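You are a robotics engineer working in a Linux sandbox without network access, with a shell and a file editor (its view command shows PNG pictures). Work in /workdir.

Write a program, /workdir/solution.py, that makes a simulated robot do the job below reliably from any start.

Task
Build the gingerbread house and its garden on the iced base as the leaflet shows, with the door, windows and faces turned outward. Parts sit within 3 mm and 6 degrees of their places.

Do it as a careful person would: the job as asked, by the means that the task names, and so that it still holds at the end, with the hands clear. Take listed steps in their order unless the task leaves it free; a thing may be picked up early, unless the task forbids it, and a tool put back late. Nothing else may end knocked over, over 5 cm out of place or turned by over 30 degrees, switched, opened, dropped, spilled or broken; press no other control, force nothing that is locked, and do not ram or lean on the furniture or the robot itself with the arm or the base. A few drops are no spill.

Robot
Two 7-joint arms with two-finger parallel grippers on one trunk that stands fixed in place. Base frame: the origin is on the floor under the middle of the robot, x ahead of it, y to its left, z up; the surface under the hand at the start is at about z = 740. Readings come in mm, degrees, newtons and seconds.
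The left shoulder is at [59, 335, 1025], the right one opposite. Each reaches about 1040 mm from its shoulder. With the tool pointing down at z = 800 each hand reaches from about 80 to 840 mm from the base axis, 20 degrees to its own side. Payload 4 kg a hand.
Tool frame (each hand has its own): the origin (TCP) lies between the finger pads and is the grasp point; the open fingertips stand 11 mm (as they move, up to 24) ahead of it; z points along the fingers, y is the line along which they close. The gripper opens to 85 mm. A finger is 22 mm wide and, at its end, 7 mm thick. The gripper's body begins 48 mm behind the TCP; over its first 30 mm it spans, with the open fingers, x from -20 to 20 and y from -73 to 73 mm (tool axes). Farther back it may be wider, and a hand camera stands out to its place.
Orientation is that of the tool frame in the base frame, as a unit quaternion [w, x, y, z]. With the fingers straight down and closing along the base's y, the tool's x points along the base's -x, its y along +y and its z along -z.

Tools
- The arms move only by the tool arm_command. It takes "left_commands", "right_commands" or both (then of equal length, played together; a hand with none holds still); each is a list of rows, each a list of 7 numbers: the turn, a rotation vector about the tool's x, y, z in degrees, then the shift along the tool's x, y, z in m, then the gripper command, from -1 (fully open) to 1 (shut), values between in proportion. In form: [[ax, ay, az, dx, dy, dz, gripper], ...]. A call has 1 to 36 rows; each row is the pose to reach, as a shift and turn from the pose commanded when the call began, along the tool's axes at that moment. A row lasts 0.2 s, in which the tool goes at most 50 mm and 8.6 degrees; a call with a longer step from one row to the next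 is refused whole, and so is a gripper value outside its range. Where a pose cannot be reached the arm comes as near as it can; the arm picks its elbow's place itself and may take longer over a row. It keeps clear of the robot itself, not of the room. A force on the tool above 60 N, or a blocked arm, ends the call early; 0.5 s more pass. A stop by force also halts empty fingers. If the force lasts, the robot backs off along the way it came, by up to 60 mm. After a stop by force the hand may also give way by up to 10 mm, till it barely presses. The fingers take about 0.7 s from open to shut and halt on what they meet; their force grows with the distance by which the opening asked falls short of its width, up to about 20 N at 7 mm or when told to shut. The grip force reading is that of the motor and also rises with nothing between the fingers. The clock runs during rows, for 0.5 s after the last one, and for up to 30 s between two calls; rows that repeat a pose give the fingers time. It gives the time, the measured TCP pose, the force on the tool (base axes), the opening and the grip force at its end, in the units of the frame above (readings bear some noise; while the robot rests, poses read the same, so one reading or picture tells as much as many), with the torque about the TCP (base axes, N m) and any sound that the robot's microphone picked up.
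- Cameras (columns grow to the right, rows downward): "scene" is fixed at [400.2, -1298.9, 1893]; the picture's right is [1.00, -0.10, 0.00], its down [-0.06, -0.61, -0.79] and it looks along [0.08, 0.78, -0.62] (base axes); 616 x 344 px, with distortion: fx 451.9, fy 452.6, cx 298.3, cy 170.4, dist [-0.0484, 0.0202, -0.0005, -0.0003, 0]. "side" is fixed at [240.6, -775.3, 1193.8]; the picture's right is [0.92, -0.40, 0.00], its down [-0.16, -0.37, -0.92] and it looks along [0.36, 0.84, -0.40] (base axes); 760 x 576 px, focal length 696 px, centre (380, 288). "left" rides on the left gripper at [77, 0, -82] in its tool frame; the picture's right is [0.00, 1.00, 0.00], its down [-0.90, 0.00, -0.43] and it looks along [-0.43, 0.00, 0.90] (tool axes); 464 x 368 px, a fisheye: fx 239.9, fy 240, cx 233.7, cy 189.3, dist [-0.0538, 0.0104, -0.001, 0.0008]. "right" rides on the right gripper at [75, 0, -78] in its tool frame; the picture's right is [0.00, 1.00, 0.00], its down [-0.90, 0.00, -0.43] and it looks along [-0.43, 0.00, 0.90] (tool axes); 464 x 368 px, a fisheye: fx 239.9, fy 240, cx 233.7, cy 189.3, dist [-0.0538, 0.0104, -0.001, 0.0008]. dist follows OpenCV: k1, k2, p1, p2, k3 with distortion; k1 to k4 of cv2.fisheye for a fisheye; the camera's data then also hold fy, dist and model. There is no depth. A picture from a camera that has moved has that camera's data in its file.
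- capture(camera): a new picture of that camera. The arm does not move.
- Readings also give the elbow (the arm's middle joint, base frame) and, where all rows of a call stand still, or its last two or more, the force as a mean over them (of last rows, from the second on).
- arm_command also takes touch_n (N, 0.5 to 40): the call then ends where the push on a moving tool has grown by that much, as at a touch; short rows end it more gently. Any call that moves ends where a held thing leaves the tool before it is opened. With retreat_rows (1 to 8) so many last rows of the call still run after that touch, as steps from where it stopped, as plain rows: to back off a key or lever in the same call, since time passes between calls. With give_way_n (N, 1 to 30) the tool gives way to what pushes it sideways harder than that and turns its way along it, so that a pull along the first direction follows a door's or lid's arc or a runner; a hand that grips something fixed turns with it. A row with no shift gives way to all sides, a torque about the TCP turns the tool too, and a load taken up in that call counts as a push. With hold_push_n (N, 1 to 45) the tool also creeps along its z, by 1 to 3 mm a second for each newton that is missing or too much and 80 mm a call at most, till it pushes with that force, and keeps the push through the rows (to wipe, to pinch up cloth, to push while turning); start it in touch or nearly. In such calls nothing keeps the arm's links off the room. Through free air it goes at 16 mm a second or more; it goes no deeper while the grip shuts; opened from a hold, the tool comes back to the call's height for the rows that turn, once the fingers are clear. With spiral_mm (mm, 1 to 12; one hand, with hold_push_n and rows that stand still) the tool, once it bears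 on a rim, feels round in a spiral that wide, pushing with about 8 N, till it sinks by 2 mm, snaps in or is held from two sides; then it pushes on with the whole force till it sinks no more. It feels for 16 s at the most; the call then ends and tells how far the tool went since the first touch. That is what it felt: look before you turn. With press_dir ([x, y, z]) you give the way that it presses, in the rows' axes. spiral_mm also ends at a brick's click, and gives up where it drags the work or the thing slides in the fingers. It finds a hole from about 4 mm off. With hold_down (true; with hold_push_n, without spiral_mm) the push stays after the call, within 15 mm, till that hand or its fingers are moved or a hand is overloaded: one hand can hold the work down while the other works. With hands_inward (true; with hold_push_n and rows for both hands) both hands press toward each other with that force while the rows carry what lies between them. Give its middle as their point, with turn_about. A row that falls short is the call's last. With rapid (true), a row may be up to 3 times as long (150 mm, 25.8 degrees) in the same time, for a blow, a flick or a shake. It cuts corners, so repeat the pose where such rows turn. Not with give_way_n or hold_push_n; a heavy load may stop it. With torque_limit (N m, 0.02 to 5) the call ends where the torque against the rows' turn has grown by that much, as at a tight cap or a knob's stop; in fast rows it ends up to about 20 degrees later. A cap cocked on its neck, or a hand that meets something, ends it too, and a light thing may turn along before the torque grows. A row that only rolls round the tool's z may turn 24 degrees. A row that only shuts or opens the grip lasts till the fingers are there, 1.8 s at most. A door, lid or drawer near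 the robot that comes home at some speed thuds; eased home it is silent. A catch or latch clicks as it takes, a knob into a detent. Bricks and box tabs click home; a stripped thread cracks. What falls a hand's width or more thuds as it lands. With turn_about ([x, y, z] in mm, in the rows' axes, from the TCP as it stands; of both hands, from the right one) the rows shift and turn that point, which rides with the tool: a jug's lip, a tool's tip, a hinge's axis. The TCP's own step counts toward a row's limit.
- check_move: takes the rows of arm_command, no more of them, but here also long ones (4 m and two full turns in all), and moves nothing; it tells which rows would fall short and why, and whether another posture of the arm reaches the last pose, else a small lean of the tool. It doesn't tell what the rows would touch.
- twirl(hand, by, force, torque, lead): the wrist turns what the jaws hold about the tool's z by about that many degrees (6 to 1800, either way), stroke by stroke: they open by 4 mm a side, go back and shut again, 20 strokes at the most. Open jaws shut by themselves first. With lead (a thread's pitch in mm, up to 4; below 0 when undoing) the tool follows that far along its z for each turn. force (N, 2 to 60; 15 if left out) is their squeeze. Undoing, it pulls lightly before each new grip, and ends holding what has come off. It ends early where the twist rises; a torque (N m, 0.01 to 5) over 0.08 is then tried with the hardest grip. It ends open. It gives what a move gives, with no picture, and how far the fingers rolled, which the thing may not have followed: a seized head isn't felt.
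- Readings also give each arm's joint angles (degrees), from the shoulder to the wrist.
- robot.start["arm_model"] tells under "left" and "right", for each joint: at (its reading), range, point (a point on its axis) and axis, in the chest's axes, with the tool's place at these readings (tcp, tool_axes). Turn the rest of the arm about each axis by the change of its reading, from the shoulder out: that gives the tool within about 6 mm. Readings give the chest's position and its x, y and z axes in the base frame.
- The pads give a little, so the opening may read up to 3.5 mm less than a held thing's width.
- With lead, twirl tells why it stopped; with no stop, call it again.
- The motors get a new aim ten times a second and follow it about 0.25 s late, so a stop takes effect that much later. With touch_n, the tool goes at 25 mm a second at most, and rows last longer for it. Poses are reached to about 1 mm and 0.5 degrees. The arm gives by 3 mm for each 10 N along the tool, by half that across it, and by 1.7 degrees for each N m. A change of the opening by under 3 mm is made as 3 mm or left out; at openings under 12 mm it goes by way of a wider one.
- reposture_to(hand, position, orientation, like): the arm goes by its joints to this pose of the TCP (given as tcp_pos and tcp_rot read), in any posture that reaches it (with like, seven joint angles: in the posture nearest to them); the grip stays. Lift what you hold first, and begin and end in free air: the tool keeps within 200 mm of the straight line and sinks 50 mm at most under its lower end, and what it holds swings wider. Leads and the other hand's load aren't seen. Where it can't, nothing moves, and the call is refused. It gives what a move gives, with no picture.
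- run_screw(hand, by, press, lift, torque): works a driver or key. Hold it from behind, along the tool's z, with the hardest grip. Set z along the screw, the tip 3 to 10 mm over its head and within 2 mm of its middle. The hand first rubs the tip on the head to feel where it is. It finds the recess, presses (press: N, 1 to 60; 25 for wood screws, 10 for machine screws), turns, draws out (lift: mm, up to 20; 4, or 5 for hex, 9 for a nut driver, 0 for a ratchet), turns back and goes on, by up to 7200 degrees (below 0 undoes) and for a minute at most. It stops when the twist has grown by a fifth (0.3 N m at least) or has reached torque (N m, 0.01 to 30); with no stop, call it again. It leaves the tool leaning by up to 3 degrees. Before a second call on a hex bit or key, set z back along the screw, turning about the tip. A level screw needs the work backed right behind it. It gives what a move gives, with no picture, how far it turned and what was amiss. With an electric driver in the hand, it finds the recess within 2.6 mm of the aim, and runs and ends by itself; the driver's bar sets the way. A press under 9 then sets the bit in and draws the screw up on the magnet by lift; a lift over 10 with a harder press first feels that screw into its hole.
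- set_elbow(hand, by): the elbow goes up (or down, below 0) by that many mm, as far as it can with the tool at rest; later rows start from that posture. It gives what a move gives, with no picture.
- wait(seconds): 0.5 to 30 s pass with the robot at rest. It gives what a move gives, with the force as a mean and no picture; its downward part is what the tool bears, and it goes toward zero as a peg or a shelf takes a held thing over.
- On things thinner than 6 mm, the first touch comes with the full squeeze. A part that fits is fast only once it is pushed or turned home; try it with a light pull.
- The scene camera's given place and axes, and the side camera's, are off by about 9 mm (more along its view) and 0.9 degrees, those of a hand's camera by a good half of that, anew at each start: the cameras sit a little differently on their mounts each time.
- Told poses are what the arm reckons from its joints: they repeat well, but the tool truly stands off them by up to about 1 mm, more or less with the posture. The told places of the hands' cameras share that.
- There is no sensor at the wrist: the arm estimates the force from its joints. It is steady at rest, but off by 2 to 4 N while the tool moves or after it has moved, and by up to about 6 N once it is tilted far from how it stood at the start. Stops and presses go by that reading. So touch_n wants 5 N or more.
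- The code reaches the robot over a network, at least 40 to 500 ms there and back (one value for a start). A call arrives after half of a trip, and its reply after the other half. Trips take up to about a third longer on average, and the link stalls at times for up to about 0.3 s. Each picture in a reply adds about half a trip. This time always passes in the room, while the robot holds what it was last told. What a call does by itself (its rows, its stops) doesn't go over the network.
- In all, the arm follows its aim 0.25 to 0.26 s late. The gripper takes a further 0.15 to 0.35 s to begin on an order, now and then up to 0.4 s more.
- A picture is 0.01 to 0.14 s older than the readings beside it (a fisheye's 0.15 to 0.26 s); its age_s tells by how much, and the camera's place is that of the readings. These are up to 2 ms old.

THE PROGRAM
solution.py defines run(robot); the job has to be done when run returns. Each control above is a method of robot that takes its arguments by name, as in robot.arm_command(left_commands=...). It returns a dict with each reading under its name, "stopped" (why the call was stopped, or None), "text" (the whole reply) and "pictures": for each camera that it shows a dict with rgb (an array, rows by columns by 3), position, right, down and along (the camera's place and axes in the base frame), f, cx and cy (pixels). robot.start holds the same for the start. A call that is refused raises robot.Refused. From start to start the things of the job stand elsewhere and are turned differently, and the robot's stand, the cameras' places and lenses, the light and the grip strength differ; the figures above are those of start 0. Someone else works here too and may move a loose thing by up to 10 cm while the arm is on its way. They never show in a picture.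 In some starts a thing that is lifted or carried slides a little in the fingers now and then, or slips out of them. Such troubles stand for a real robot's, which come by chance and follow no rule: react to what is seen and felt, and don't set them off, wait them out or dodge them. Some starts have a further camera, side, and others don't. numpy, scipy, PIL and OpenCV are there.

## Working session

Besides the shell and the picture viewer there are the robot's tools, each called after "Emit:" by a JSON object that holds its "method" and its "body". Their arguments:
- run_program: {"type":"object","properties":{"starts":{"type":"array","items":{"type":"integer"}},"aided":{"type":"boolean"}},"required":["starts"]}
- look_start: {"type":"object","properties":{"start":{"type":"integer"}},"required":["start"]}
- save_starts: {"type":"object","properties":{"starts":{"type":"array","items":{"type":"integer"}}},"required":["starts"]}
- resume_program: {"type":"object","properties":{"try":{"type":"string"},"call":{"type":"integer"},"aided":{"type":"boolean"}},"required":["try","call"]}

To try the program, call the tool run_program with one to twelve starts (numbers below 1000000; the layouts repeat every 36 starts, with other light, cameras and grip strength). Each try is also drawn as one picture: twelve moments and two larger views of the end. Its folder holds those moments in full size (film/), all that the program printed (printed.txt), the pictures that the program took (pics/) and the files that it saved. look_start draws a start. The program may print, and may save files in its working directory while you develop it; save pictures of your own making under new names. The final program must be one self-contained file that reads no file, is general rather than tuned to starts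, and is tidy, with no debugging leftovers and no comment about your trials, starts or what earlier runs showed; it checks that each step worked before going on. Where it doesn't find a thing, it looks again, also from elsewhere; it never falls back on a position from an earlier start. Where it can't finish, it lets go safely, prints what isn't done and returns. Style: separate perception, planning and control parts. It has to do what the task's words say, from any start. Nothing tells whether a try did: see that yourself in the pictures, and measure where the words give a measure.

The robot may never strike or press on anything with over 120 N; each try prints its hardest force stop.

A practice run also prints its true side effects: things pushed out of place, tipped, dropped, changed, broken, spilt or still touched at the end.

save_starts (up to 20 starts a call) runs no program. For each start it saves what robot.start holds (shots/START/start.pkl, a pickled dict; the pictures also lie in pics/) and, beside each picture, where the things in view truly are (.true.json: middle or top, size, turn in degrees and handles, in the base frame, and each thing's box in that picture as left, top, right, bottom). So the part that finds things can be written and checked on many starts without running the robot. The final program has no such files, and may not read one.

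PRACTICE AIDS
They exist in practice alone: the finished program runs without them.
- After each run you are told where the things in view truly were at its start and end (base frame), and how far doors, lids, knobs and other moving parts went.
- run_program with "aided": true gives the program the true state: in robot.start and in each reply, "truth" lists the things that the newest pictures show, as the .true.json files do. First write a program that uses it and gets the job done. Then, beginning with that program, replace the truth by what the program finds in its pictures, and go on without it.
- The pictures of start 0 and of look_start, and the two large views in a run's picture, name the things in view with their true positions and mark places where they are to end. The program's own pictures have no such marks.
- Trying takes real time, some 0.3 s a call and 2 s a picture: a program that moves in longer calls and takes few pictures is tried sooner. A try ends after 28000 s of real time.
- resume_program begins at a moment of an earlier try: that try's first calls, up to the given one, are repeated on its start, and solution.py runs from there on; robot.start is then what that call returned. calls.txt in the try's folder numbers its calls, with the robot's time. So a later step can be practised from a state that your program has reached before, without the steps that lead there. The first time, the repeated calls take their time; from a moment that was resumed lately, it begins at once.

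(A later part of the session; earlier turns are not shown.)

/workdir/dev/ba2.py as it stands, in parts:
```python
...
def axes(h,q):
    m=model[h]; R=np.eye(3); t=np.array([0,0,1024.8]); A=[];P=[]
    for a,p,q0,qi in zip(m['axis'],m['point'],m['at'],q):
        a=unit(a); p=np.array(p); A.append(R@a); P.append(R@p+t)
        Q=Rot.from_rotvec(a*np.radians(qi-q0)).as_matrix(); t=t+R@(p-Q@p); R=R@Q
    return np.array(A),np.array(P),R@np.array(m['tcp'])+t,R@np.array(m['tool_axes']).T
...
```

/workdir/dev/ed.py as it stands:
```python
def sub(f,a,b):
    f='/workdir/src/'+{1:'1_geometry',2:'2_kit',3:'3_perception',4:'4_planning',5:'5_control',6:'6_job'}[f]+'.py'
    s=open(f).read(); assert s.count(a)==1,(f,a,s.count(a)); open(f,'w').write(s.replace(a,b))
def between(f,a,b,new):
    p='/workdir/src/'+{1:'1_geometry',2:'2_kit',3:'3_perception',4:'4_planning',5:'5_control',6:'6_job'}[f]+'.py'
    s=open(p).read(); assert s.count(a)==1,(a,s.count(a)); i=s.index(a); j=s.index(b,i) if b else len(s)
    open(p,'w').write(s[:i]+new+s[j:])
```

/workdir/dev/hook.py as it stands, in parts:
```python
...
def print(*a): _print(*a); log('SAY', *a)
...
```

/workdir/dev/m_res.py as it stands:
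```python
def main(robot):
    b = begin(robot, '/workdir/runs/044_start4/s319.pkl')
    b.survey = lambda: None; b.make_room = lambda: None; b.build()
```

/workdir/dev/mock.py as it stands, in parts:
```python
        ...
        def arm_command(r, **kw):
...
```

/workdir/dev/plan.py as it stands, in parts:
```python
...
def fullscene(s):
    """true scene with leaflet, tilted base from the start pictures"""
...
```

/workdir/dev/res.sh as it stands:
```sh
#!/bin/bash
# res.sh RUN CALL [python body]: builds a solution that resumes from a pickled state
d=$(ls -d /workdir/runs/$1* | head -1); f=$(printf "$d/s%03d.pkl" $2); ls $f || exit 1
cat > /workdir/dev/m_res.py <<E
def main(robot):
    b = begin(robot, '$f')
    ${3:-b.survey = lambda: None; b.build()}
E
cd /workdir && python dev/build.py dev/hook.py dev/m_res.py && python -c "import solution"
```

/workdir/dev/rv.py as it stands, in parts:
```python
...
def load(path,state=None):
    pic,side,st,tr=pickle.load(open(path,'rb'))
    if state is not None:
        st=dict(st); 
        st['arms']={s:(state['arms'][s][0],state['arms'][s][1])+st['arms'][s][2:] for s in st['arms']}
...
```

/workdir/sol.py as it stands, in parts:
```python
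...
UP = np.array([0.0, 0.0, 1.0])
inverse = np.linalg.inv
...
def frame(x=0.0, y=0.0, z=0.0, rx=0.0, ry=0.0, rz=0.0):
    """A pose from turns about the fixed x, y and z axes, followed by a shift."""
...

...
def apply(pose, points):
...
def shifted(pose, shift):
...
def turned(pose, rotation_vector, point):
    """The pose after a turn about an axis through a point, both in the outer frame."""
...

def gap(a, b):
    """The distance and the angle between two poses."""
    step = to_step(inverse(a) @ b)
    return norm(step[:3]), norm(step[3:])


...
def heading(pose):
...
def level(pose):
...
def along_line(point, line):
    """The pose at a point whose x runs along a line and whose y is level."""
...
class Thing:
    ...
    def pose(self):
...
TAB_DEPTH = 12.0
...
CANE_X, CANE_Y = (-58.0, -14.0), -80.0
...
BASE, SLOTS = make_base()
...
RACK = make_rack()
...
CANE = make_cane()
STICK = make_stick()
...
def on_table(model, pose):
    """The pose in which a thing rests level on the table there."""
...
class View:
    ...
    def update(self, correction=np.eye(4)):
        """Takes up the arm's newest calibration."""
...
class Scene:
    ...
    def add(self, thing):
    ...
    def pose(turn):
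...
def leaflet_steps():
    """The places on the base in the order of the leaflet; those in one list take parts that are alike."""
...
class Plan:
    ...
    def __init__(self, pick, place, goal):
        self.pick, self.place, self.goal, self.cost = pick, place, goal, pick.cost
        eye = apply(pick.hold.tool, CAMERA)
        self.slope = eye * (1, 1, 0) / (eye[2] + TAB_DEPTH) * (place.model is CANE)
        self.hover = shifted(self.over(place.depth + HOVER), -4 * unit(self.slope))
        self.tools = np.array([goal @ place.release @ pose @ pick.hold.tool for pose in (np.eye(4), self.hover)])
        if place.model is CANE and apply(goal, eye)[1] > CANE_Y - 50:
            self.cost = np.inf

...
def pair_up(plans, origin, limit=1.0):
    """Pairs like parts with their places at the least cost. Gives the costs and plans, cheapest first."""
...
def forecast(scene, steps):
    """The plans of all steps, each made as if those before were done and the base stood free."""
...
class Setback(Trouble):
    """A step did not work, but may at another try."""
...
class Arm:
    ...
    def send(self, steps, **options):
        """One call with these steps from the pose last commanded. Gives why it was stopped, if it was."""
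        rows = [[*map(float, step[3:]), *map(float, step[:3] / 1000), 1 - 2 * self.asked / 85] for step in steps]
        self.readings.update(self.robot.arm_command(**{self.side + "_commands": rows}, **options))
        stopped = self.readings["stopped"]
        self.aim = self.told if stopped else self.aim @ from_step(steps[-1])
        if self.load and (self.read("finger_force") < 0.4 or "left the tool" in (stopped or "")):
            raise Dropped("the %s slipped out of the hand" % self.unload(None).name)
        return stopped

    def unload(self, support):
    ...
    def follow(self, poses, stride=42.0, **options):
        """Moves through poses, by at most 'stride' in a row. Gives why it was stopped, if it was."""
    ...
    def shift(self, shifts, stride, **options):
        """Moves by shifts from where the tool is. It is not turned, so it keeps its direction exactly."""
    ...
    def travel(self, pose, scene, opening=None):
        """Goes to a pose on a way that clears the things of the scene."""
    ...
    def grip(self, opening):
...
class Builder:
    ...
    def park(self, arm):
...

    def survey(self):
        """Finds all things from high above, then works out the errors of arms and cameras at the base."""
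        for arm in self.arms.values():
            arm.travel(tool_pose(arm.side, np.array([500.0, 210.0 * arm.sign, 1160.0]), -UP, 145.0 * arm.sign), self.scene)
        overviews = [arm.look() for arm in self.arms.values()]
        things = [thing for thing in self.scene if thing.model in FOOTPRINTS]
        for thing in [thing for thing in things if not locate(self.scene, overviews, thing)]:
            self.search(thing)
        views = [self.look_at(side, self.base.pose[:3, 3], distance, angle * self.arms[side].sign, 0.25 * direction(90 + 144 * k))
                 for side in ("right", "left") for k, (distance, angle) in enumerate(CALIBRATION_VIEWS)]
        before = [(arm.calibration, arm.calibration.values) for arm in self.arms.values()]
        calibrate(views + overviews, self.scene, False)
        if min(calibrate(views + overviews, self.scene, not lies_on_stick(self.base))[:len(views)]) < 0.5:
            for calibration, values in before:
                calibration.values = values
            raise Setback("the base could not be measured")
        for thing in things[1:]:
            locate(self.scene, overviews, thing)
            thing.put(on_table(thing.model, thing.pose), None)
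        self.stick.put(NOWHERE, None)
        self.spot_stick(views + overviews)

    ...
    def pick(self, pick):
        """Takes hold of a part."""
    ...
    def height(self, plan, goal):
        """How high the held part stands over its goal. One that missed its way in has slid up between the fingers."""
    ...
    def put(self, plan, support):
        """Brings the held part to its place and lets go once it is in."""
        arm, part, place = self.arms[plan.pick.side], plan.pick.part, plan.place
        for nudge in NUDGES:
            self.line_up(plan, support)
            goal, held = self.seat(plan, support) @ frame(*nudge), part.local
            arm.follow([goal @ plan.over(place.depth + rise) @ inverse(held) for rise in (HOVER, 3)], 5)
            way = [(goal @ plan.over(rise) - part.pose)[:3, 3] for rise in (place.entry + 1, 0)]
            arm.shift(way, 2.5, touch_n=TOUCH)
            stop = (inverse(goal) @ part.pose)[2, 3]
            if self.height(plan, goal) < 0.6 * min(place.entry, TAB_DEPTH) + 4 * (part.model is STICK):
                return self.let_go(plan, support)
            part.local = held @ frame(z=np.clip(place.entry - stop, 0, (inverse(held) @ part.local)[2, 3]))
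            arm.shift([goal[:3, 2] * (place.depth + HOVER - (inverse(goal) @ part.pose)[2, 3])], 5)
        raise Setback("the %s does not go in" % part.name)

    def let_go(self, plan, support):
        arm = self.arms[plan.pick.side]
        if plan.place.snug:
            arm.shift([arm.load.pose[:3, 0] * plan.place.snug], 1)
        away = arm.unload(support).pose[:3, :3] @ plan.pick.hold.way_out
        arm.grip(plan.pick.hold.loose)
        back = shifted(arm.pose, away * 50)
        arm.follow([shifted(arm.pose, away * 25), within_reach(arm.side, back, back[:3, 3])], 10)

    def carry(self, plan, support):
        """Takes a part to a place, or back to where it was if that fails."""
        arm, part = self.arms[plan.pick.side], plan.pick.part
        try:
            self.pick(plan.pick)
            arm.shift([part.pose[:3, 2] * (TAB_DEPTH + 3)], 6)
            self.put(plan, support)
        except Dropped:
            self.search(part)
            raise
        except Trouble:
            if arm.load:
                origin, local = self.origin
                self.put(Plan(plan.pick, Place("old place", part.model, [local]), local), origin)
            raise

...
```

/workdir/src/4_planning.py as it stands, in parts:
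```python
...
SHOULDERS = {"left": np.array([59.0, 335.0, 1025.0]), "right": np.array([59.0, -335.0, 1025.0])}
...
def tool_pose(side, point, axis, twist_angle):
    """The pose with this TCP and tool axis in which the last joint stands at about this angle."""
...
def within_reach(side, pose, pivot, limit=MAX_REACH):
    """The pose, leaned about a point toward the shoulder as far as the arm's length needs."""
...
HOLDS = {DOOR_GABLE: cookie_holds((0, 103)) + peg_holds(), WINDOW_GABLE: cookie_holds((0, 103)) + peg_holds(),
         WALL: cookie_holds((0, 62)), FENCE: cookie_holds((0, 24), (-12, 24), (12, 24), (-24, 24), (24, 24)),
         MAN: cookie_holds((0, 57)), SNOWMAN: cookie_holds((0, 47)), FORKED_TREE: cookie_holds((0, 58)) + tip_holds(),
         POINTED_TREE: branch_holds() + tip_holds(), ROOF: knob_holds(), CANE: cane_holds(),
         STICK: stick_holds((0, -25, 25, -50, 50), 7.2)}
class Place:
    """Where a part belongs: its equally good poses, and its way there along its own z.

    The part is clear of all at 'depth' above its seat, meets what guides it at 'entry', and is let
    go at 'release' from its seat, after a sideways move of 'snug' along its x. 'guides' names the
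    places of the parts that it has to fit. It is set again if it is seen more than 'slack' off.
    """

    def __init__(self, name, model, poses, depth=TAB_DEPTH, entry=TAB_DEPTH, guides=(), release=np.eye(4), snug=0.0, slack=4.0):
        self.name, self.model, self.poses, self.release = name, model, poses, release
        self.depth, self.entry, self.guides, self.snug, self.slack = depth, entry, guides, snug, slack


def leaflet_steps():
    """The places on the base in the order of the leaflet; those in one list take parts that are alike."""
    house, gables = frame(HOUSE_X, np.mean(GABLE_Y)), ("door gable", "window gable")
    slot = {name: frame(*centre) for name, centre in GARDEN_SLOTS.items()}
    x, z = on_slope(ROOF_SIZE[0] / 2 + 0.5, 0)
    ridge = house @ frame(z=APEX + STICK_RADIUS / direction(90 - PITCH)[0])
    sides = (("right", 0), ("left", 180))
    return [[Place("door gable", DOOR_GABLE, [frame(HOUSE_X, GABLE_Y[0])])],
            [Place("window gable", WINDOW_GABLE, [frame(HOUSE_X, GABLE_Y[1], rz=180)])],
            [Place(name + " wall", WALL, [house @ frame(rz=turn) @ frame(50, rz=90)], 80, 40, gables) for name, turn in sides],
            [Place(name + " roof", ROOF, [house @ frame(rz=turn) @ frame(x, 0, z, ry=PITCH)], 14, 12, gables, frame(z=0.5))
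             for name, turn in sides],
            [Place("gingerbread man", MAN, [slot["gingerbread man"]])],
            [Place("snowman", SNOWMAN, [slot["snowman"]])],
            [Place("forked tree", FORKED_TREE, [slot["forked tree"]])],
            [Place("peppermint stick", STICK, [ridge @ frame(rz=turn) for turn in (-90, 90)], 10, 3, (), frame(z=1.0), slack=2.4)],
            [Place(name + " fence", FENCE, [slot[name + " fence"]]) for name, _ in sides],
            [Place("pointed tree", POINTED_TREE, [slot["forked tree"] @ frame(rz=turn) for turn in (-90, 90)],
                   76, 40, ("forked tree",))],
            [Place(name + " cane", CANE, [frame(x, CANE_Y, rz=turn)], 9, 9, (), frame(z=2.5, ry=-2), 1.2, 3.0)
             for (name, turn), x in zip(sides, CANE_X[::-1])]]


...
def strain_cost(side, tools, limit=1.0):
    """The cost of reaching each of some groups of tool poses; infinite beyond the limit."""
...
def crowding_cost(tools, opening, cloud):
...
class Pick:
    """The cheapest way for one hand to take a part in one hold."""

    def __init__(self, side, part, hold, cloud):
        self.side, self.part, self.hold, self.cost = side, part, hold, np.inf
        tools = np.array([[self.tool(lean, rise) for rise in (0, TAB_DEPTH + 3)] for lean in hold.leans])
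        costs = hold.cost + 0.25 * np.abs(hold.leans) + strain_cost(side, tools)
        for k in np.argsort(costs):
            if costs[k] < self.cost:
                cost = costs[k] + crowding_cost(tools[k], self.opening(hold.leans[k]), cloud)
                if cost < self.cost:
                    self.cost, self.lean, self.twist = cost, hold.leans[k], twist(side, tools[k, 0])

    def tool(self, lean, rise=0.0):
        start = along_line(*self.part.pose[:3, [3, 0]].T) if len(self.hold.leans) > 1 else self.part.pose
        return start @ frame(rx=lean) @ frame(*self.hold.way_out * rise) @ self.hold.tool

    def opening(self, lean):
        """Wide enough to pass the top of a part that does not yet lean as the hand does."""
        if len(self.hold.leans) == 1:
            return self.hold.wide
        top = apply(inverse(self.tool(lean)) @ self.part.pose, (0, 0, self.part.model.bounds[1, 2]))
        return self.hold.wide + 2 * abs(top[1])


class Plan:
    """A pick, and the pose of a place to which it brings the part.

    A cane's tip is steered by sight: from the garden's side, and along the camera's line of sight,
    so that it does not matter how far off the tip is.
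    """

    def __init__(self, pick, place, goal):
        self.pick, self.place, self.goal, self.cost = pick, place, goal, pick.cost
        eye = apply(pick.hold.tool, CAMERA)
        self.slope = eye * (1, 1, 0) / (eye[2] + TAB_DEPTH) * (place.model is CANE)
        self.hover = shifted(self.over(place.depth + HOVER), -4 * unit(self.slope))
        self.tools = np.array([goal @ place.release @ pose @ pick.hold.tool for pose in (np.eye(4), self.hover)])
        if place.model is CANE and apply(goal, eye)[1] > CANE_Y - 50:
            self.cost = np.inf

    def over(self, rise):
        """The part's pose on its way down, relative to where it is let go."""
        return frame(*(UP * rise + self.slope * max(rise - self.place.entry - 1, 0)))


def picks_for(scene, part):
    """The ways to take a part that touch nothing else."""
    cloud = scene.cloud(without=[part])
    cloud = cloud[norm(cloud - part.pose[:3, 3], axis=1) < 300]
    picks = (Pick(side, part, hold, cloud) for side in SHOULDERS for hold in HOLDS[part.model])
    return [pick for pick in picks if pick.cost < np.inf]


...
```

```bash
cd /workdir && grep -H "DONE.*cane" runs/*/log.txt | sed -e 's/  */ /g' -e 's/\[ /[/g' | cut -c6-170; ls runs/047_start4 | head -30; python - <<'E'
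import json,glob
for s in range(0,8):
    f=glob.glob(f'/workdir/shots/{s}/pics/*right*.true.json')+glob.glob(f'/workdir/shots/{s}/pics/*scene*.true.json')
    for p in f[-1:]:
        d=json.load(open(p)); d=d if isinstance(d,list) else d.get('things',d)
        print(s,[(t['name'][-8:],t.get('tilt'),t.get('size')) for t in d if 'cane' in t['name']])
E
```

```text
038_start57/log.txt: DONE left cane est err [0. 0. 0. -0. -0. -0.] true ndy cane [0.22 0.61 3.73] dyaw -0.6 tilt 5
044_start4/log.txt: DONE left cane est err [0. 0. 0. -0. -0. 0.] true ndy cane [23.28 -24.88 -21.52] dyaw 39.3 tilt 90
044_start4/log.txt: DONE right cane est err [-0. -0. 0. -0. -0. 0.] true ndy cane [13.28 4.73 10.49] dyaw -1.4 tilt 14
047_start4/log.txt: DONE left cane est err [-0.06 0.11 -0.05 -2.32 3.47 -3.46] true ndy cane [2.06 0.39 -0.21] dyaw -1.7 tilt 5
calls.txt
end.pkl
film
film.png
log.txt
pics
printed.txt
s319.pkl
s341.pkl
solution.py
v323.pkl
v334.pkl
v337.pkl
v341.pkl
v343.pkl
v349.pkl
v352.pkl
v357.pkl
0 [('ndy cane', 4, [30.0, 8.0, 77.0]), ('ndy cane', 4, [30.0, 8.0, 77.0])]
1 [('ndy cane', 4, [30.0, 8.0, 77.0]), ('ndy cane', 4, [30.0, 8.0, 77.0])]
2 [('ndy cane', 4, [30.0, 8.0, 77.0]), ('ndy cane', 4, [30.0, 8.0, 77.0])]
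3 [('ndy cane', 4, [30.0, 8.0, 77.0]), ('ndy cane', 4, [30.0, 8.0, 77.0])]
4 [('ndy cane', 4, [30.0, 8.0, 77.0]), ('ndy cane', 4, [30.0, 8.0, 77.0])]
5 [('ndy cane', 4, [30.0, 8.0, 77.0]), ('ndy cane', 4, [30.0, 8.0, 77.0])]
6 [('ndy cane', 4, [30.0, 8.0, 77.0]), ('ndy cane', 4, [30.0, 8.0, 77.0])]
7 [('ndy cane', 4, [30.0, 8.0, 77.0]), ('ndy cane', 4, [30.0, 8.0, 77.0])]
```

```bash
cd /workdir && cat runs/047_start4/printed.txt | tail -40 | cut -c1-260; grep -h -i "cane" runs/04[34]_start*/printed.txt | cut -c1-220 | head -20; python - <<'E'
import json,glob
p=glob.glob('/workdir/shots/4/pics/*scene*.true.json')[0]
d=json.load(open(p)); d=d if isinstance(d,list) else d.get('things',d)
for t in d:
    if 'cane' in t['name'] or 'base' in t['name']: print(t)
E
```

```text
Setback: the right cane is out of reach.
Setback: the right cane is out of reach.
Setback: the right cane is out of reach.
Setback: the right cane is out of reach.
Setback: the right cane is out of reach.
Setback: the right cane is out of reach.
Stopped: the right cane is out of reach. Not done: right cane.
Stopped: the stick cannot be got from under the base. Not done: door gable, window gable, right wall, left wall, right roof, left roof, gingerbread man, snowman, forked tree, peppermint stick, right fence, left fence, ri
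Stopped: the peppermint stick slipped out of the hand. Not done: door gable, window gable, right wall, left wall, right roof, left roof, gingerbread man, snowman, forked tree, peppermint stick, right fence, left fence, r
Stopped: the peppermint stick was not in its place. Not done: door gable, window gable, right wall, left wall, right roof, left roof, gingerbread man, snowman, forked tree, peppermint stick, right fence, left fence, righ
Stopped: the base could not be measured. Not done: door gable, window gable, right wall, left wall, right roof, left roof, gingerbread man, snowman, forked tree, peppermint stick, right fence, left fence, right cane, lef
Stopped: the peppermint stick slipped out of the hand. Not done: door gable, window gable, right wall, left wall, right roof, left roof, gingerbread man, snowman, forked tree, peppermint stick, right fence, left fence, r
The left cane could not be confirmed in its place.
The right cane could not be confirmed in its place.
{'name': 'iced gingerbread base', 'centre': [507.0, 30.0, 754.0], 'size': [300.0, 220.0, 16.0], 'yaw': -178.0, 'tilt': 3, 'foot_top_z': [740.0, 768.0], 'box': [271, 145, 364, 206]}
{'name': 'candy cane', 'centre': [719.0, -313.0, 784.0], 'size': [30.0, 8.0, 77.0], 'yaw': -75.0, 'tilt': 4, 'foot_top_z': [744.0, 823.0], 'box': [293, 94, 295, 108]}
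{'name': 'candy cane', 'centre': [757.0, -303.0, 784.0], 'size': [30.0, 8.0, 77.0], 'yaw': -75.0, 'tilt': 4, 'foot_top_z': [744.0, 823.0], 'box': [284, 94, 286, 108]}
```

View /workdir/runs/047_start4/film.png

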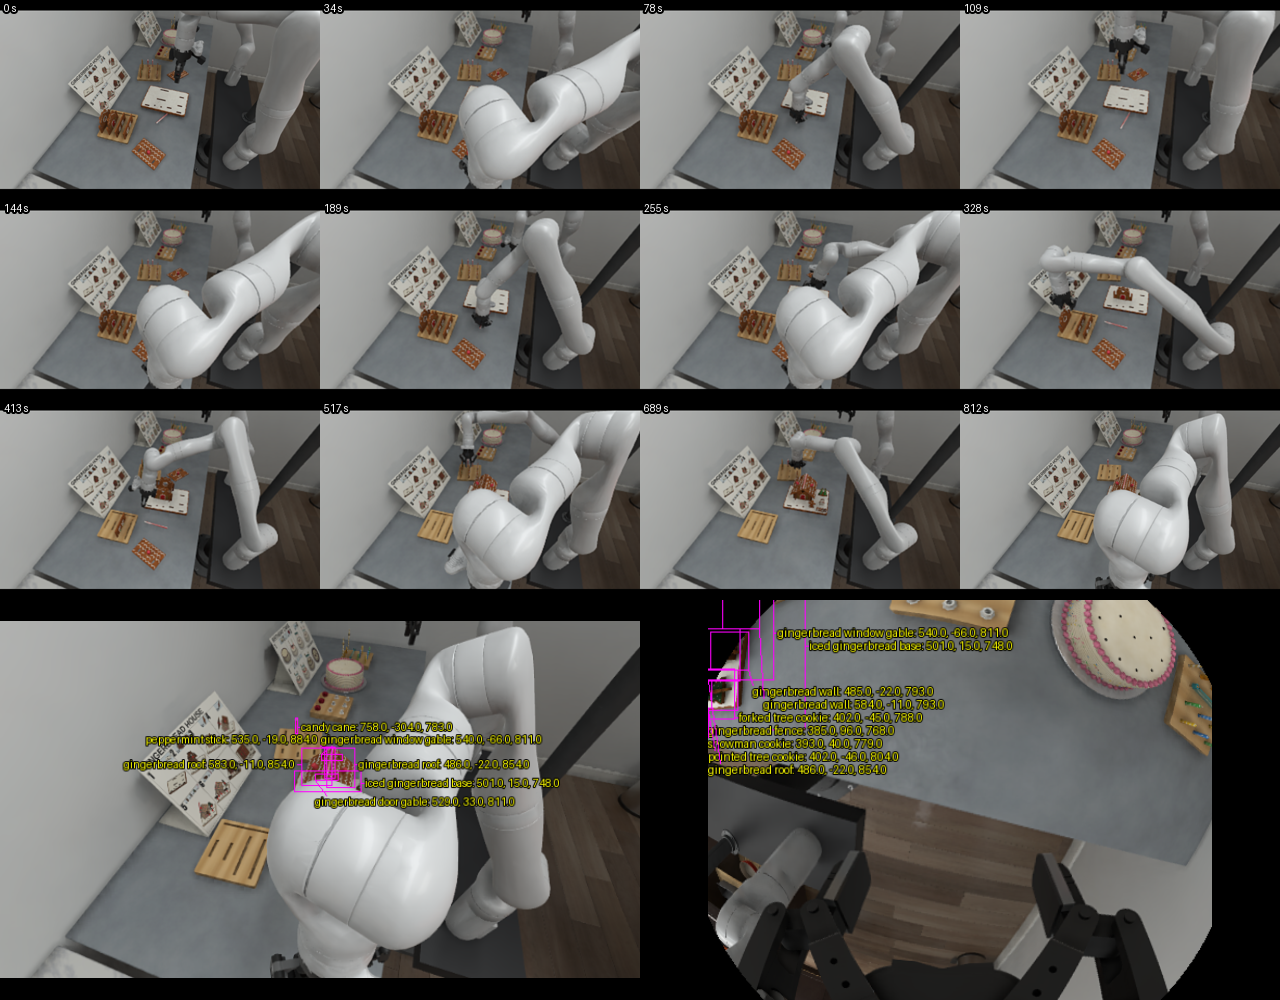

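```bash
cd /workdir && cat dev/ed.py dev/build.py; cat dev/mock_extra.py 2>/dev/null; cat > dev/feas.py <<'E'
from dev.plan import *
import sys,time
def scene_of(s):
    sc=fullscene(s); b=sc['base']; b.local=on_table(BASE,b.pose)
    t=sc.things.pop('stick'); t.name='peppermint stick'; sc.add(t)
    return sc
if __name__=='__main__':
  for s in map(int,sys.argv[1:]):
    sc=scene_of(s); steps=leaflet_steps(); t0=time.time()
    plans=forecast(sc,steps); o=level(sc['base'].pose)
    res=[pair_up(p,o,0.99) for p in plans]
    bad=[list(p)[0][1].name for p,r in zip(plans,res) if r[-1][0]>=99]
    cane=[(round(c,1),p and p.pick.side[0],p and round(float((p.goal[:3,:3]@p.slope)[1]),2)) for c,p in res[-1]]
    rack=sc['front cane'].pose
    print(s,'base',o[:2,3].round(),round(heading(o)),'cane',rack[:2,3].round(),round(heading(rack)),cane,bad,flush=True)
E
python - <<'E'
from dev.ed import *
sub('4_planning','''        if place.model is CANE and apply(goal, eye)[1] > CANE_Y - 50:
''','''        if goal[1, :3] @ self.slope > 0.22:
''')
E
python dev/build.py && (python -m dev.feas $(seq 0 17) > /tmp/f1.txt & python -m dev.feas $(seq 18 35) > /tmp/f2.txt; wait; cat /tmp/f1.txt /tmp/f2.txt | sed -e 's/np.float64//g')
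```

```text
def sub(f,a,b):
    f='/workdir/src/'+{1:'1_geometry',2:'2_kit',3:'3_perception',4:'4_planning',5:'5_control',6:'6_job'}[f]+'.py'
    s=open(f).read(); assert s.count(a)==1,(f,a,s.count(a)); open(f,'w').write(s.replace(a,b))
def between(f,a,b,new):
    p='/workdir/src/'+{1:'1_geometry',2:'2_kit',3:'3_perception',4:'4_planning',5:'5_control',6:'6_job'}[f]+'.py'
    s=open(p).read(); assert s.count(a)==1,(a,s.count(a)); i=s.index(a); j=s.index(b,i) if b else len(s)
    open(p,'w').write(s[:i]+new+s[j:])
import glob,sys
src=''.join(open(f).read() for f in sorted(glob.glob('/workdir/src/[0-9]*.py')))
open('/workdir/sol.py','w').write(src)
if len(sys.argv)>1:
    open('/workdir/solution.py','w').write(src+''.join('\n\n'+open(f).read() for f in sys.argv[1:] if f!='final'))
def _survey(b):
    names = {'roof0': 'first roof', 'roof1': 'second roof', 'stick': 'peppermint stick'}
    if not hasattr(b, 'seen'):
        b.seen = 1
        for t in true:
            if t.parent is None: b.scene[names.get(t.name, t.name)].local = t.pose
M.Builder.survey = _survey
M.Builder.anchor_base = lambda b: None
_sb = M.Builder.slide_base
def _slide(b, push):
    note('push %s %s tilt %.0f n%d' % (push.side, push.shift[:2].round(), M.slant(push.tool @ M.FINGERS_DOWN), len(b.filled)))
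    on = M.margin(M.BASE, b.base.pose, b.stick.pose[None, :3, 3]) < 0 and b.stick.parent is None
    g['G']['r'].r.what = 'push'; _sb(b, push)
    if on: b.stick.local = M.shifted(b.stick.pose, push.shift)
M.Builder.slide_base = _slide
_pp = M.parking_places
def _park(*a): note('park'); return _pp(*a)
M.parking_places = _park
M.Scene.fit = lambda *a, **k: M.Fit()
0 base [510.  38.] 178 cane [ 659. -311.] -93 [((0.4), 'r', -0.47), (99.0, None, None)] ['right cane']
1 base [532. -42.] 15 cane [ 661. -399.] -83 [((0.4), 'r', -0.47), (99.0, None, None)] ['right cane']
2 base [534.  51.] 10 cane [ 664. -279.] -92 [((0.5), 'r', -0.47), ((3.3), 'r', -0.9)] []
3 base [498.  71.] 169 cane [ 671. -347.] -86 [((0.6), 'r', -0.47), (99.0, None, None)] ['right cane']
4 base [507.  30.] -178 cane [ 716. -301.] -75 [((0.4), 'r', -0.47), (99.0, None, None)] ['right cane']
5 base [569.  -1.] 4 cane [ 704. -363.] -95 [((0.9), 'r', -0.47), ((7.3), 'r', -0.95)] []
6 base [646.  99.] -91 cane [ 713. -318.] -91 [((2.0), 'r', -0.47), ((7.6), 'r', -0.95)] []
7 base [456. -13.] 27 cane [ 693. -418.] -97 [((0.3), 'r', -0.47), (99.0, None, None)] ['right cane']
8 base [562.  20.] -3 cane [ 672. -342.] -85 [((0.8), 'r', -0.47), (99.0, None, None)] ['right cane']
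9 base [489.  54.] 161 cane [ 711. -370.] -77 [((0.4), 'r', -0.47), (99.0, None, None)] ['right fence', 'right cane']
10 base [525. 106.] -6 cane [ 623. -258.] -107 [((1.0), 'r', -0.47), ((3.1), 'r', -0.9)] []
11 base [625. -12.] -87 cane [ 663. -392.] -109 [((0.7), 'r', -0.47), ((2.7), 'r', -0.9)] ['window gable']
12 base [554.  72.] -99 cane [ 678. -319.] -83 [((0.3), 'r', -0.47), (99.0, None, None)] ['right cane']
13 base [523.  41.] 179 cane [ 686. -369.] -87 [((0.6), 'r', -0.47), (99.0, None, None)] ['right fence', 'right cane']
14 base [448.  12.] 98 cane [ 720. -433.] -83 [((0.4), 'r', -0.47), ((9.7), 'r', -0.95)] []
15 base [533.  75.] 4 cane [ 677. -328.] -90 [((0.8), 'r', -0.47), ((8.1), 'r', -0.95)] []
16 base [553.  46.] 19 cane [ 670. -380.] -91 [((0.4), 'r', -0.47), (99.0, None, None)] ['right cane']
17 base [455.  25.] 167 cane [ 720. -372.] -74 [((0.3), 'r', -0.47), ((8.1), 'r', -0.66)] []
18 base [620.  22.] -95 cane [ 696. -340.] -98 [((0.7), 'r', -0.47), ((3.0), 'r', -0.9)] []
19 base [441.  45.] 16 cane [ 713. -360.] -93 [((0.7), 'r', -0.47), (99.0, None, None)] ['right cane']
20 base [469.  29.] -176 cane [ 677. -378.] -90 [((0.1), 'r', -0.47), (99.0, None, None)] ['right cane']
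21 base [499.  -2.] 6 cane [ 721. -355.] -87 [((0.8), 'r', -0.47), (99.0, None, None)] ['right cane']
22 base [482. -42.] -179 cane [ 689. -405.] -85 [((0.1), 'r', -0.47), (99.0, None, None)] ['right cane']
23 base [692. 139.] -92 cane [ 714. -247.] -94 [((2.8), 'r', -0.9), (99.0, None, None)] ['window gable', 'right cane']
24 base [479.  15.] -160 cane [ 655. -382.] -80 [((0.1), 'r', -0.47), (99.0, None, None)] ['right cane']
25 base [546. 195.] 1 cane [ 724. -245.] -87 [((2.2), 'r', -0.44), ((6.2), 'r', -0.95)] ['pointed tree']
26 base [537.  58.] 160 cane [ 661. -366.] -89 [((2.9), 'r', -0.35), (99.0, None, None)] ['right fence', 'right cane']
27 base [575.  85.] -166 cane [ 718. -316.] -61 [(99.0, None, None), (99.0, None, None)] ['right cane']
28 base [613. -79.] 5 cane [ 727. -428.] -90 [((0.7), 'r', -0.47), (99.0, None, None)] ['right cane']
29 base [563.  38.] -20 cane [ 674. -369.] -70 [((2.9), 'r', -0.66), ((3.3), 'r', -0.9)] []
30 base [593.  35.] 4 cane [ 718. -306.] -92 [((1.1), 'r', -0.47), ((5.3), 'r', -0.95)] []
31 base [571.  -6.] 151 cane [ 698. -412.] -95 [((1.1), 'r', -0.47), (99.0, None, None)] ['right fence', 'right cane']
32 base [567.  43.] -11 cane [ 698. -374.] -80 [((1.1), 'r', -0.47), (99.0, None, None)] ['right cane']
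33 base [552.  47.] -176 cane [ 662. -333.] -92 [((3.1), 'r', -0.35), (99.0, None, None)] ['right cane']
34 base [450.  48.] 13 cane [ 685. -363.] -94 [((0.8), 'r', -0.47), ((7.5), 'r', -0.95)] []
35 base [536.  31.] 176 cane [ 712. -370.] -85 [((0.7), 'r', -0.47), (99.0, None, None)] ['right fence', 'right cane']Traceback (most recent call last):
  File "<stdin>", line 2, in <module>
  File "/workdir/dev/ed.py", line 2, in sub
    f='/workdir/src/'+{1:'1_geometry',2:'2_kit',3:'3_perception',4:'4_planning',5:'5_control',6:'6_job'}[f]+'.py'
                      ~~~~~~~~~~~~~~~~~~~~~~~~~~~~~~~~~~~~~~~~~~~~~~~~~~~~~~~~~~~~~~~~~~~~~~~~~~~~~~~~~~^^^
KeyError: '4_planning'
```

```bash
cd /workdir && python - <<'E'
from dev.ed import *
sub(4,'''        if place.model is CANE and apply(goal, eye)[1] > CANE_Y - 50:
''','''        if goal[1, :3] @ self.slope > 0.22:
''')
E
python dev/build.py && (python -m dev.feas $(seq 0 17) > /tmp/f1.txt & python -m dev.feas $(seq 18 35) > /tmp/f2.txt; wait; cat /tmp/f1.txt /tmp/f2.txt | sed -e 's/np.float64//g' -e 's/[()]//g' | cut -d' ' -f1- | sed -e 's/base.*\] \(-*[0-9]*\) cane.*\] \(-*[0-9]*\) \[\([0-9]\)/\1 \2 [\3/')
```

```text
0 178 -93 [0.4, 'r', -0.47, 99.0, None, None] ['right cane']
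1 15 -83 [0.4, 'r', -0.47, 2.6, 'r', 0.18] []
2 10 -92 [0.5, 'r', -0.47, 2.8, 'r', 0.18] []
3 169 -86 [0.6, 'r', -0.47, 99.0, None, None] ['right cane']
4 -178 -75 [0.4, 'r', -0.47, 99.0, None, None] ['right cane']
5 4 -95 [0.6, 'r', -0.47, 2.6, 'r', 0.18] []
6 -91 -91 [1.5, 'r', -0.47, 2.5, 'r', 0.18] []
7 27 -97 [0.3, 'r', -0.47, 2.7, 'r', 0.18] []
8 -3 -85 [0.8, 'r', -0.47, 2.6, 'r', 0.18] []
9 161 -77 [0.4, 'r', -0.47, 99.0, None, None] ['right fence', 'right cane']
10 -6 -107 [1.0, 'r', -0.47, 2.8, 'r', 0.18] []
11 -87 -109 [0.7, 'r', -0.47, 2.5, 'r', 0.18] ['window gable']
12 -99 -83 [0.3, 'r', -0.47, 2.6, 'r', 0.18] []
13 179 -87 [0.6, 'r', -0.47, 99.0, None, None] ['right fence', 'right cane']
14 98 -83 [0.4, 'r', -0.47, 3.3, 'r', 0.18] []
15 4 -90 [0.7, 'r', -0.47, 2.7, 'r', 0.18] []
16 19 -91 [0.4, 'r', -0.47, 2.7, 'r', 0.18] []
17 167 -74 [0.3, 'r', -0.47, 8.1, 'r', -0.66] []
18 -95 -98 [0.5, 'r', -0.47, 2.5, 'r', 0.18] []
19 16 -93 [0.7, 'r', -0.47, 2.6, 'r', 0.18] []
20 -176 -90 [0.1, 'r', -0.47, 3.5, 'r', 0.18] []
21 6 -87 [0.8, 'r', -0.47, 2.5, 'r', 0.18] []
22 -179 -85 [0.1, 'r', -0.47, 3.3, 'r', 0.18] []
23 -92 -94 [2.4, 'r', 0.18, 99.0, None, None] ['window gable', 'right cane']
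24 -160 -80 [0.1, 'r', -0.47, 3.2, 'r', 0.18] []
25 1 -87 [1.0, 'r', -0.47, 2.5, 'r', 0.18] ['pointed tree']
26 160 -89 [2.9, 'r', -0.35, 99.0, None, None] ['right fence', 'right cane']
27 -166 -61 [99.0, None, None, 99.0, None, None] ['right cane']
28 5 -90 [0.7, 'r', -0.47, 2.5, 'r', 0.18] []
29 -20 -70 [2.7, 'r', 0.18, 2.9, 'r', -0.66] []
30 4 -92 [0.6, 'r', -0.47, 2.6, 'r', 0.18] []
31 151 -95 [1.1, 'r', -0.47, 99.0, None, None] ['right fence', 'right cane']
32 -11 -80 [1.1, 'r', -0.47, 2.5, 'r', 0.18] []
33 -176 -92 [3.1, 'r', -0.35, 99.0, None, None] ['right cane']
34 13 -94 [0.7, 'r', -0.47, 2.7, 'r', 0.18] []
35 176 -85 [0.7, 'r', -0.47, 99.0, None, None] ['right fence', 'right cane']
```

```bash
cd /workdir && cp -r src src_bak_ctx7 && cat > /tmp/ed16.py <<'E'
from dev.ed import *
sub(1,'''def gap(a, b):''','''def spun(pose, angle):
    return turned(pose, UP * angle, pose[:3, 3])


def gap(a, b):''')
sub(4,'''    """The cheapest way for one hand to take a part in one hold."""

    def __init__(self, side, part, hold, cloud):
        self.side, self.part, self.hold, self.cost = side, part, hold, np.inf
        tools = np.array([[self.tool(lean, rise) for rise in (0, TAB_DEPTH + 3)] for lean in hold.leans])
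        costs = hold.cost + 0.25 * np.abs(hold.leans) + strain_cost(side, tools)
''','''    """The cheapest way for one hand to take a part in one hold. A cane may first be given a spin in its hole."""

    def __init__(self, side, part, hold, cloud, spin=0):
        self.side, self.part, self.hold, self.spin, self.cost = side, part, hold, spin, np.inf
        tools = np.array([[self.tool(lean, rise) for rise in (0, TAB_DEPTH + 3)] for lean in hold.leans])
        costs = hold.cost + 0.25 * np.abs(hold.leans) + abs(spin) / 90 + strain_cost(side, tools)
''')
sub(4,'''        start = along_line(*self.part.pose[:3, [3, 0]].T) if len(self.hold.leans) > 1 else self.part.pose
''','''        start = along_line(*self.part.pose[:3, [3, 0]].T) if len(self.hold.leans) > 1 else spun(self.part.pose, self.spin)
''')
sub(4,'''    A cane's tip is steered by sight: from the garden's side, and along the camera's line of sight,
    so that it does not matter how far off the tip is.
''','''    A cane's tip is steered along the camera's line of sight, so that it does not matter how far
    off the tip is. The roof must not stand in that line.
''')
sub(4,'''        if goal[1, :3] @ self.slope > 0.22:
            self.cost = np.inf
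''','''        toward_house = goal[1, :3] @ self.slope
        self.cost += np.inf if toward_house > 0.22 else 2.0 * (toward_house > -0.2 and place.model is CANE)
''')
sub(4,'''    picks = (Pick(side, part, hold, cloud) for side in SHOULDERS for hold in HOLDS[part.model])
    return [pick for pick in picks if pick.cost < np.inf]
''','''    spins = (0, -90, 90) if part.model is CANE and part.parent.model is RACK else (0,)
    picks = (Pick(side, part, hold, cloud, spin) for side in SHOULDERS for hold in HOLDS[part.model] for spin in spins)
    return [pick for pick in picks if pick.cost < np.inf]


def spinning_pick(scene, cane, angle):
    """The best way to hold a cane for a spin in its hole."""
    cloud = scene.cloud(without=[cane])

    def cost(pick):
        way = np.array([turned(pick.tool(0), UP * angle * share, cane.pose[:3, 3]) for share in (0.25, 0.5, 0.75, 1.0)])
        return pick.cost + strain_cost(pick.side, way) + crowding_cost(way, pick.hold.loose, cloud) + 99 * (abs(pick.twist - angle) > 170)

    return min((pick for pick in picks_for(scene, cane) if not pick.spin), key=cost)
''')
sub(4,'''    go at 'release' from its seat, after a sideways move of 'snug' along its x. 'guides' names the
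''','''    go at 'release' from its seat, after the shifts 'snug' along its own axes. 'guides' names the
''')
sub(4,'release=np.eye(4), snug=0.0, slack=4.0','release=np.eye(4), snug=(), slack=4.0')
sub(4,'''9, 9, (), frame(z=2.5, ry=-2), 1.2, 3.0)''','''9, 9, (), frame(z=2.5, ry=-2), [(1.3, 0, 0), (1.3, 0, -4)], 3.0)''')
sub(5,'''        self.readings.update(self.robot.arm_command(**{self.side + "_commands": rows}, **options))
''','''        try:
            self.readings.update(self.robot.arm_command(**{self.side + "_commands": rows}, **options))
        except self.robot.Refused as refusal:
            raise Setback("a move was refused: %s" % refusal) from None
''')
sub(6,'''            if self.height(plan, goal) < 0.6 * min(place.entry, TAB_DEPTH) + 4 * (part.model is STICK):
                return self.let_go(plan, support)
''','''            if self.height(plan, goal) < 0.6 * min(place.depth, TAB_DEPTH):
                if place.snug:
                    arm.shift([part.pose[:3, :3] @ shift for shift in place.snug], 1)
                return self.let_go(plan.pick, support)
''')
between(6,'    def let_go(self, plan, support):','    def carry(','''    def let_go(self, pick, support):
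        arm = self.arms[pick.side]
        away = arm.unload(support).pose[:3, :3] @ pick.hold.way_out
        arm.grip(pick.hold.loose)
        back = shifted(arm.pose, away * 50)
        arm.follow([shifted(arm.pose, away * 25), within_reach(arm.side, back, back[:3, 3])], 10)

    def spin(self, cane, angle):
        """Turns a cane in its hole."""
        pick, rack = spinning_pick(self.scene, cane, angle), cane.parent
        self.pick(pick)
        self.arms[pick.side].follow([spun(cane.pose, part) @ inverse(cane.local) for part in np.linspace(0, angle, 13)[1:]], 5)
        self.let_go(pick, rack)

''')
sub(6,'''        try:
            self.pick(plan.pick)
            arm.shift([part.pose[:3, 2] * (TAB_DEPTH + 3)], 6)
''','''        try:
            if plan.pick.spin:
                self.spin(part, plan.pick.spin)
                plan.pick.spin = 0
            self.pick(plan.pick)
            arm.shift([part.pose[:3, 2] * (TAB_DEPTH + 3)], 6)
''')
sub(6,'''    def survey(self):
        """Finds all things from high above, then works out the errors of arms and cameras at the base."""
        for arm in self.arms.values():
            arm.travel(tool_pose(arm.side, np.array([500.0, 210.0 * arm.sign, 1160.0]), -UP, 145.0 * arm.sign), self.scene)
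''','''    def raise_hands(self):
        for arm in self.arms.values():
            arm.travel(tool_pose(arm.side, np.array([500.0, 210.0 * arm.sign, 1160.0]), -UP, 145.0 * arm.sign), self.scene)

    def survey(self):
        """Finds all things from high above, then works out the errors of arms and cameras at the base."""
        self.raise_hands()
''')
sub(6,'''        for arm in self.arms.values():
            self.park(arm)


def run''','''        self.raise_hands()


def run''')
E
python /tmp/ed16.py 2>&1 || PYTHONPATH=$PYTHONPATH:. python /tmp/ed16.py; grep -n "twist" src/4_planning.py | head -5; python dev/build.py; sed -i 's/p and round(float((p.goal/p and p.pick.spin,p and round(float((p.goal/' dev/feas.py;  (python -m dev.feas $(seq 0 17) > /tmp/f1.txt & python -m dev.feas $(seq 18 35) > /tmp/f2.txt; wait; cat /tmp/f1.txt /tmp/f2.txt | sed -e 's/np.float64//g' -e 's/[()]//g' | sed -e 's/base.*\] \(-*[0-9]*\) cane.*\] \(-*[0-9]*\) \[\([0-9]\)/\1 \2 [\3/')
```

```text
28:def tool_pose(side, point, axis, twist_angle):
31:    return make_pose(np.c_[np.cross(y, axis), y, axis], point) @ frame(rz=twist_angle)
35:    """For tool poses: the wrist's distance from the shoulder, its bend and its twist."""
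42:def twist(side, poses):
65:def gaze(side, target, distance, twist_angle, tilt=(0.0, 0.0, 0.0)):
0 178 -93 [0.4, 'r', 0, -0.47, 2.6, 'r', -90, -0.47] []
1 15 -83 [0.4, 'r', 0, -0.47, 3.1, 'r', 90, -0.47] []
2 10 -92 [0.5, 'r', 0, -0.47, 3.2, 'r', -90, -0.47] []
3 169 -86 [0.7, 'r', 0, -0.47, 2.8, 'r', -90, -0.47] []
4 -178 -75 [1.6, 'r', 0, -0.44, 2.6, 'r', -90, -0.47] []
5 4 -95 [0.9, 'r', 0, -0.47, 3.2, 'r', -90, -0.47] []
6 -91 -91 [2.0, 'r', 0, -0.47, 2.9, 'r', -90, -0.47] []
7 27 -97 [0.6, 'r', 0, -0.47, 3.0, 'r', -90, -0.47] []
8 -3 -85 [0.8, 'r', 0, -0.47, 3.4, 'r', -90, -0.47] []
9 161 -77 [1.0, 'r', 0, -0.47, 2.8, 'r', -90, -0.47] ['right fence']
10 -6 -107 [1.0, 'r', 0, -0.47, 3.1, 'r', 0, -0.9] []
11 -87 -109 [0.7, 'r', 0, -0.47, 2.7, 'r', 0, -0.9] ['window gable']
12 -99 -83 [0.4, 'r', 0, -0.47, 2.6, 'r', -90, -0.47] []
13 179 -87 [0.8, 'r', 0, -0.47, 2.7, 'r', -90, -0.47] ['right fence']
14 98 -83 [0.4, 'r', 0, -0.47, 5.3, 'r', 0, 0.18] []
15 4 -90 [0.8, 'r', 0, -0.47, 3.4, 'r', -90, -0.47] []
16 19 -91 [0.4, 'r', 0, -0.47, 3.1, 'r', -90, -0.47] []
17 167 -74 [2.7, 'r', -90, -0.47, 2.8, 'r', 0, -0.35] []
18 -95 -98 [0.7, 'r', 0, -0.47, 2.8, 'r', -90, -0.47] []
19 16 -93 [1.1, 'r', 0, -0.47, 3.3, 'r', -90, -0.47] []
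20 -176 -90 [0.2, 'r', 0, -0.47, 2.6, 'r', -90, -0.47] []
21 6 -87 [0.8, 'r', 0, -0.47, 4.5, 'r', 0, 0.18] []
22 -179 -85 [0.4, 'r', 0, -0.47, 2.6, 'r', -90, -0.47] []
23 -92 -94 [2.7, 'r', -90, -1.19, 3.0, 'r', 0, -0.9] ['window gable']
24 -160 -80 [0.1, 'r', 0, -0.47, 2.6, 'r', -90, -0.47] []
25 1 -87 [1.0, 'r', 0, -0.47, 4.5, 'r', 0, 0.18] ['pointed tree']
26 160 -89 [2.9, 'r', 0, -0.35, 3.2, 'r', -90, -0.47] ['right fence']
27 -166 -61 [4.3, 'r', -90, -0.35, 99.0, None, None, None] ['right cane']
28 5 -90 [0.7, 'r', 0, -0.47, 4.5, 'r', 0, 0.18] []
29 -20 -70 [2.6, 'r', -90, -0.9, 3.3, 'r', 0, -0.9] []
30 4 -92 [1.1, 'r', 0, -0.47, 3.2, 'r', -90, -0.47] []
31 151 -95 [1.4, 'r', 0, -0.47, 3.1, 'r', -90, -0.47] ['right fence']
32 -11 -80 [1.5, 'r', 0, -0.47, 3.7, 'r', -90, -0.47] []
33 -176 -92 [2.9, 'r', -90, -0.47, 3.1, 'r', 0, -0.35] []
34 13 -94 [0.8, 'r', 0, -0.47, 3.3, 'r', -90, -0.47] []
35 176 -85 [1.3, 'r', 0, -0.47, 2.8, 'r', -90, -0.47] ['right fence']
```

```bash
cd /workdir && dev/res.sh 047 341 "b.survey = lambda: None; b.make_room = lambda: None; b.build()"
```

```text
/workdir/runs/047_start4/s341.pkl
```

Emit:
{"method": "resume_program", "body": {"try": "runs/047_start4", "call": 341, "aided": true}}

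```text
start 4: the program ran to its end; ended at 862 s after 47 calls; force stops 0; side effects: none; picture: runs/048_start4/film.png
truly, at the start (base frame, mm): iced gingerbread base middle [507.0, 30.0, 754.0], turned -178.0 degrees; gingerbread wall middle [657.0, 327.0, 783.0], turned -86.0 degrees; gingerbread wall middle [705.0, 330.0, 783.0], turned -86.0 degrees; gingerbread door gable middle [753.0, 334.0, 813.0], turned -86.0 degrees; gingerbread window gable middle [801.0, 338.0, 813.0], turned -86.0 degrees; gingerbread fence middle [640.0, -193.0, 770.0], turned -75.0 degrees; gingerbread fence middle [667.0, -293.0, 770.0], turned -75.0 degrees; gingerbread man middle [698.0, -159.0, 787.0], turned -75.0 degrees; snowman cookie middle [717.0, -231.0, 781.0], turned -75.0 degrees; forked tree cookie middle [766.0, -159.0, 790.0], turned -75.0 degrees; pointed tree cookie middle [792.0, -260.0, 794.0], turned -75.0 degrees; gingerbread roof middle [498.0, 423.0, 753.0], turned -111.0 degrees; candy cane middle [719.0, -313.0, 784.0], turned -75.0 degrees; gingerbread roof middle [485.0, -286.0, 753.0], turned 146.0 degrees; candy cane middle [757.0, -303.0, 784.0], turned -75.0 degrees; peppermint stick middle [481.0, 163.0, 745.0], turned 153.0 degrees
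truly, at the end (base frame, mm): iced gingerbread base middle [501.0, 15.0, 748.0], turned -174.0 degrees; gingerbread wall middle [485.0, -22.0, 793.0], turned -84.0 degrees; gingerbread wall middle [584.0, -11.0, 793.0], turned 96.0 degrees; gingerbread door gable middle [529.0, 33.0, 811.0], turned -174.0 degrees; gingerbread window gable middle [540.0, -66.0, 811.0], turned 6.0 degrees; gingerbread fence middle [599.0, 118.0, 768.0], turned -174.0 degrees; gingerbread fence middle [385.0, 96.0, 768.0], turned -174.0 degrees; gingerbread man middle [454.0, 83.0, 785.0], turned -174.0 degrees; snowman cookie middle [393.0, 40.0, 779.0], turned -174.0 degrees; forked tree cookie middle [402.0, -45.0, 788.0], turned -174.0 degrees; pointed tree cookie middle [402.0, -46.0, 804.0], turned -84.0 degrees; gingerbread roof middle [486.0, -22.0, 854.0], turned -174.0 degrees; candy cane middle [494.0, 95.0, 782.0], turned -175.0 degrees; gingerbread roof middle [583.0, -11.0, 854.0], turned 6.0 degrees; candy cane middle [563.0, 100.0, 782.0], turned 4.0 degrees; peppermint stick middle [535.0, -19.0, 884.0], turned -174.0 degrees
 File "solution.py", line 1083, in route
    raise Trouble("no clear way for the %s hand" % side)
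<run_path>.Trouble: no clear way for the right hand
```

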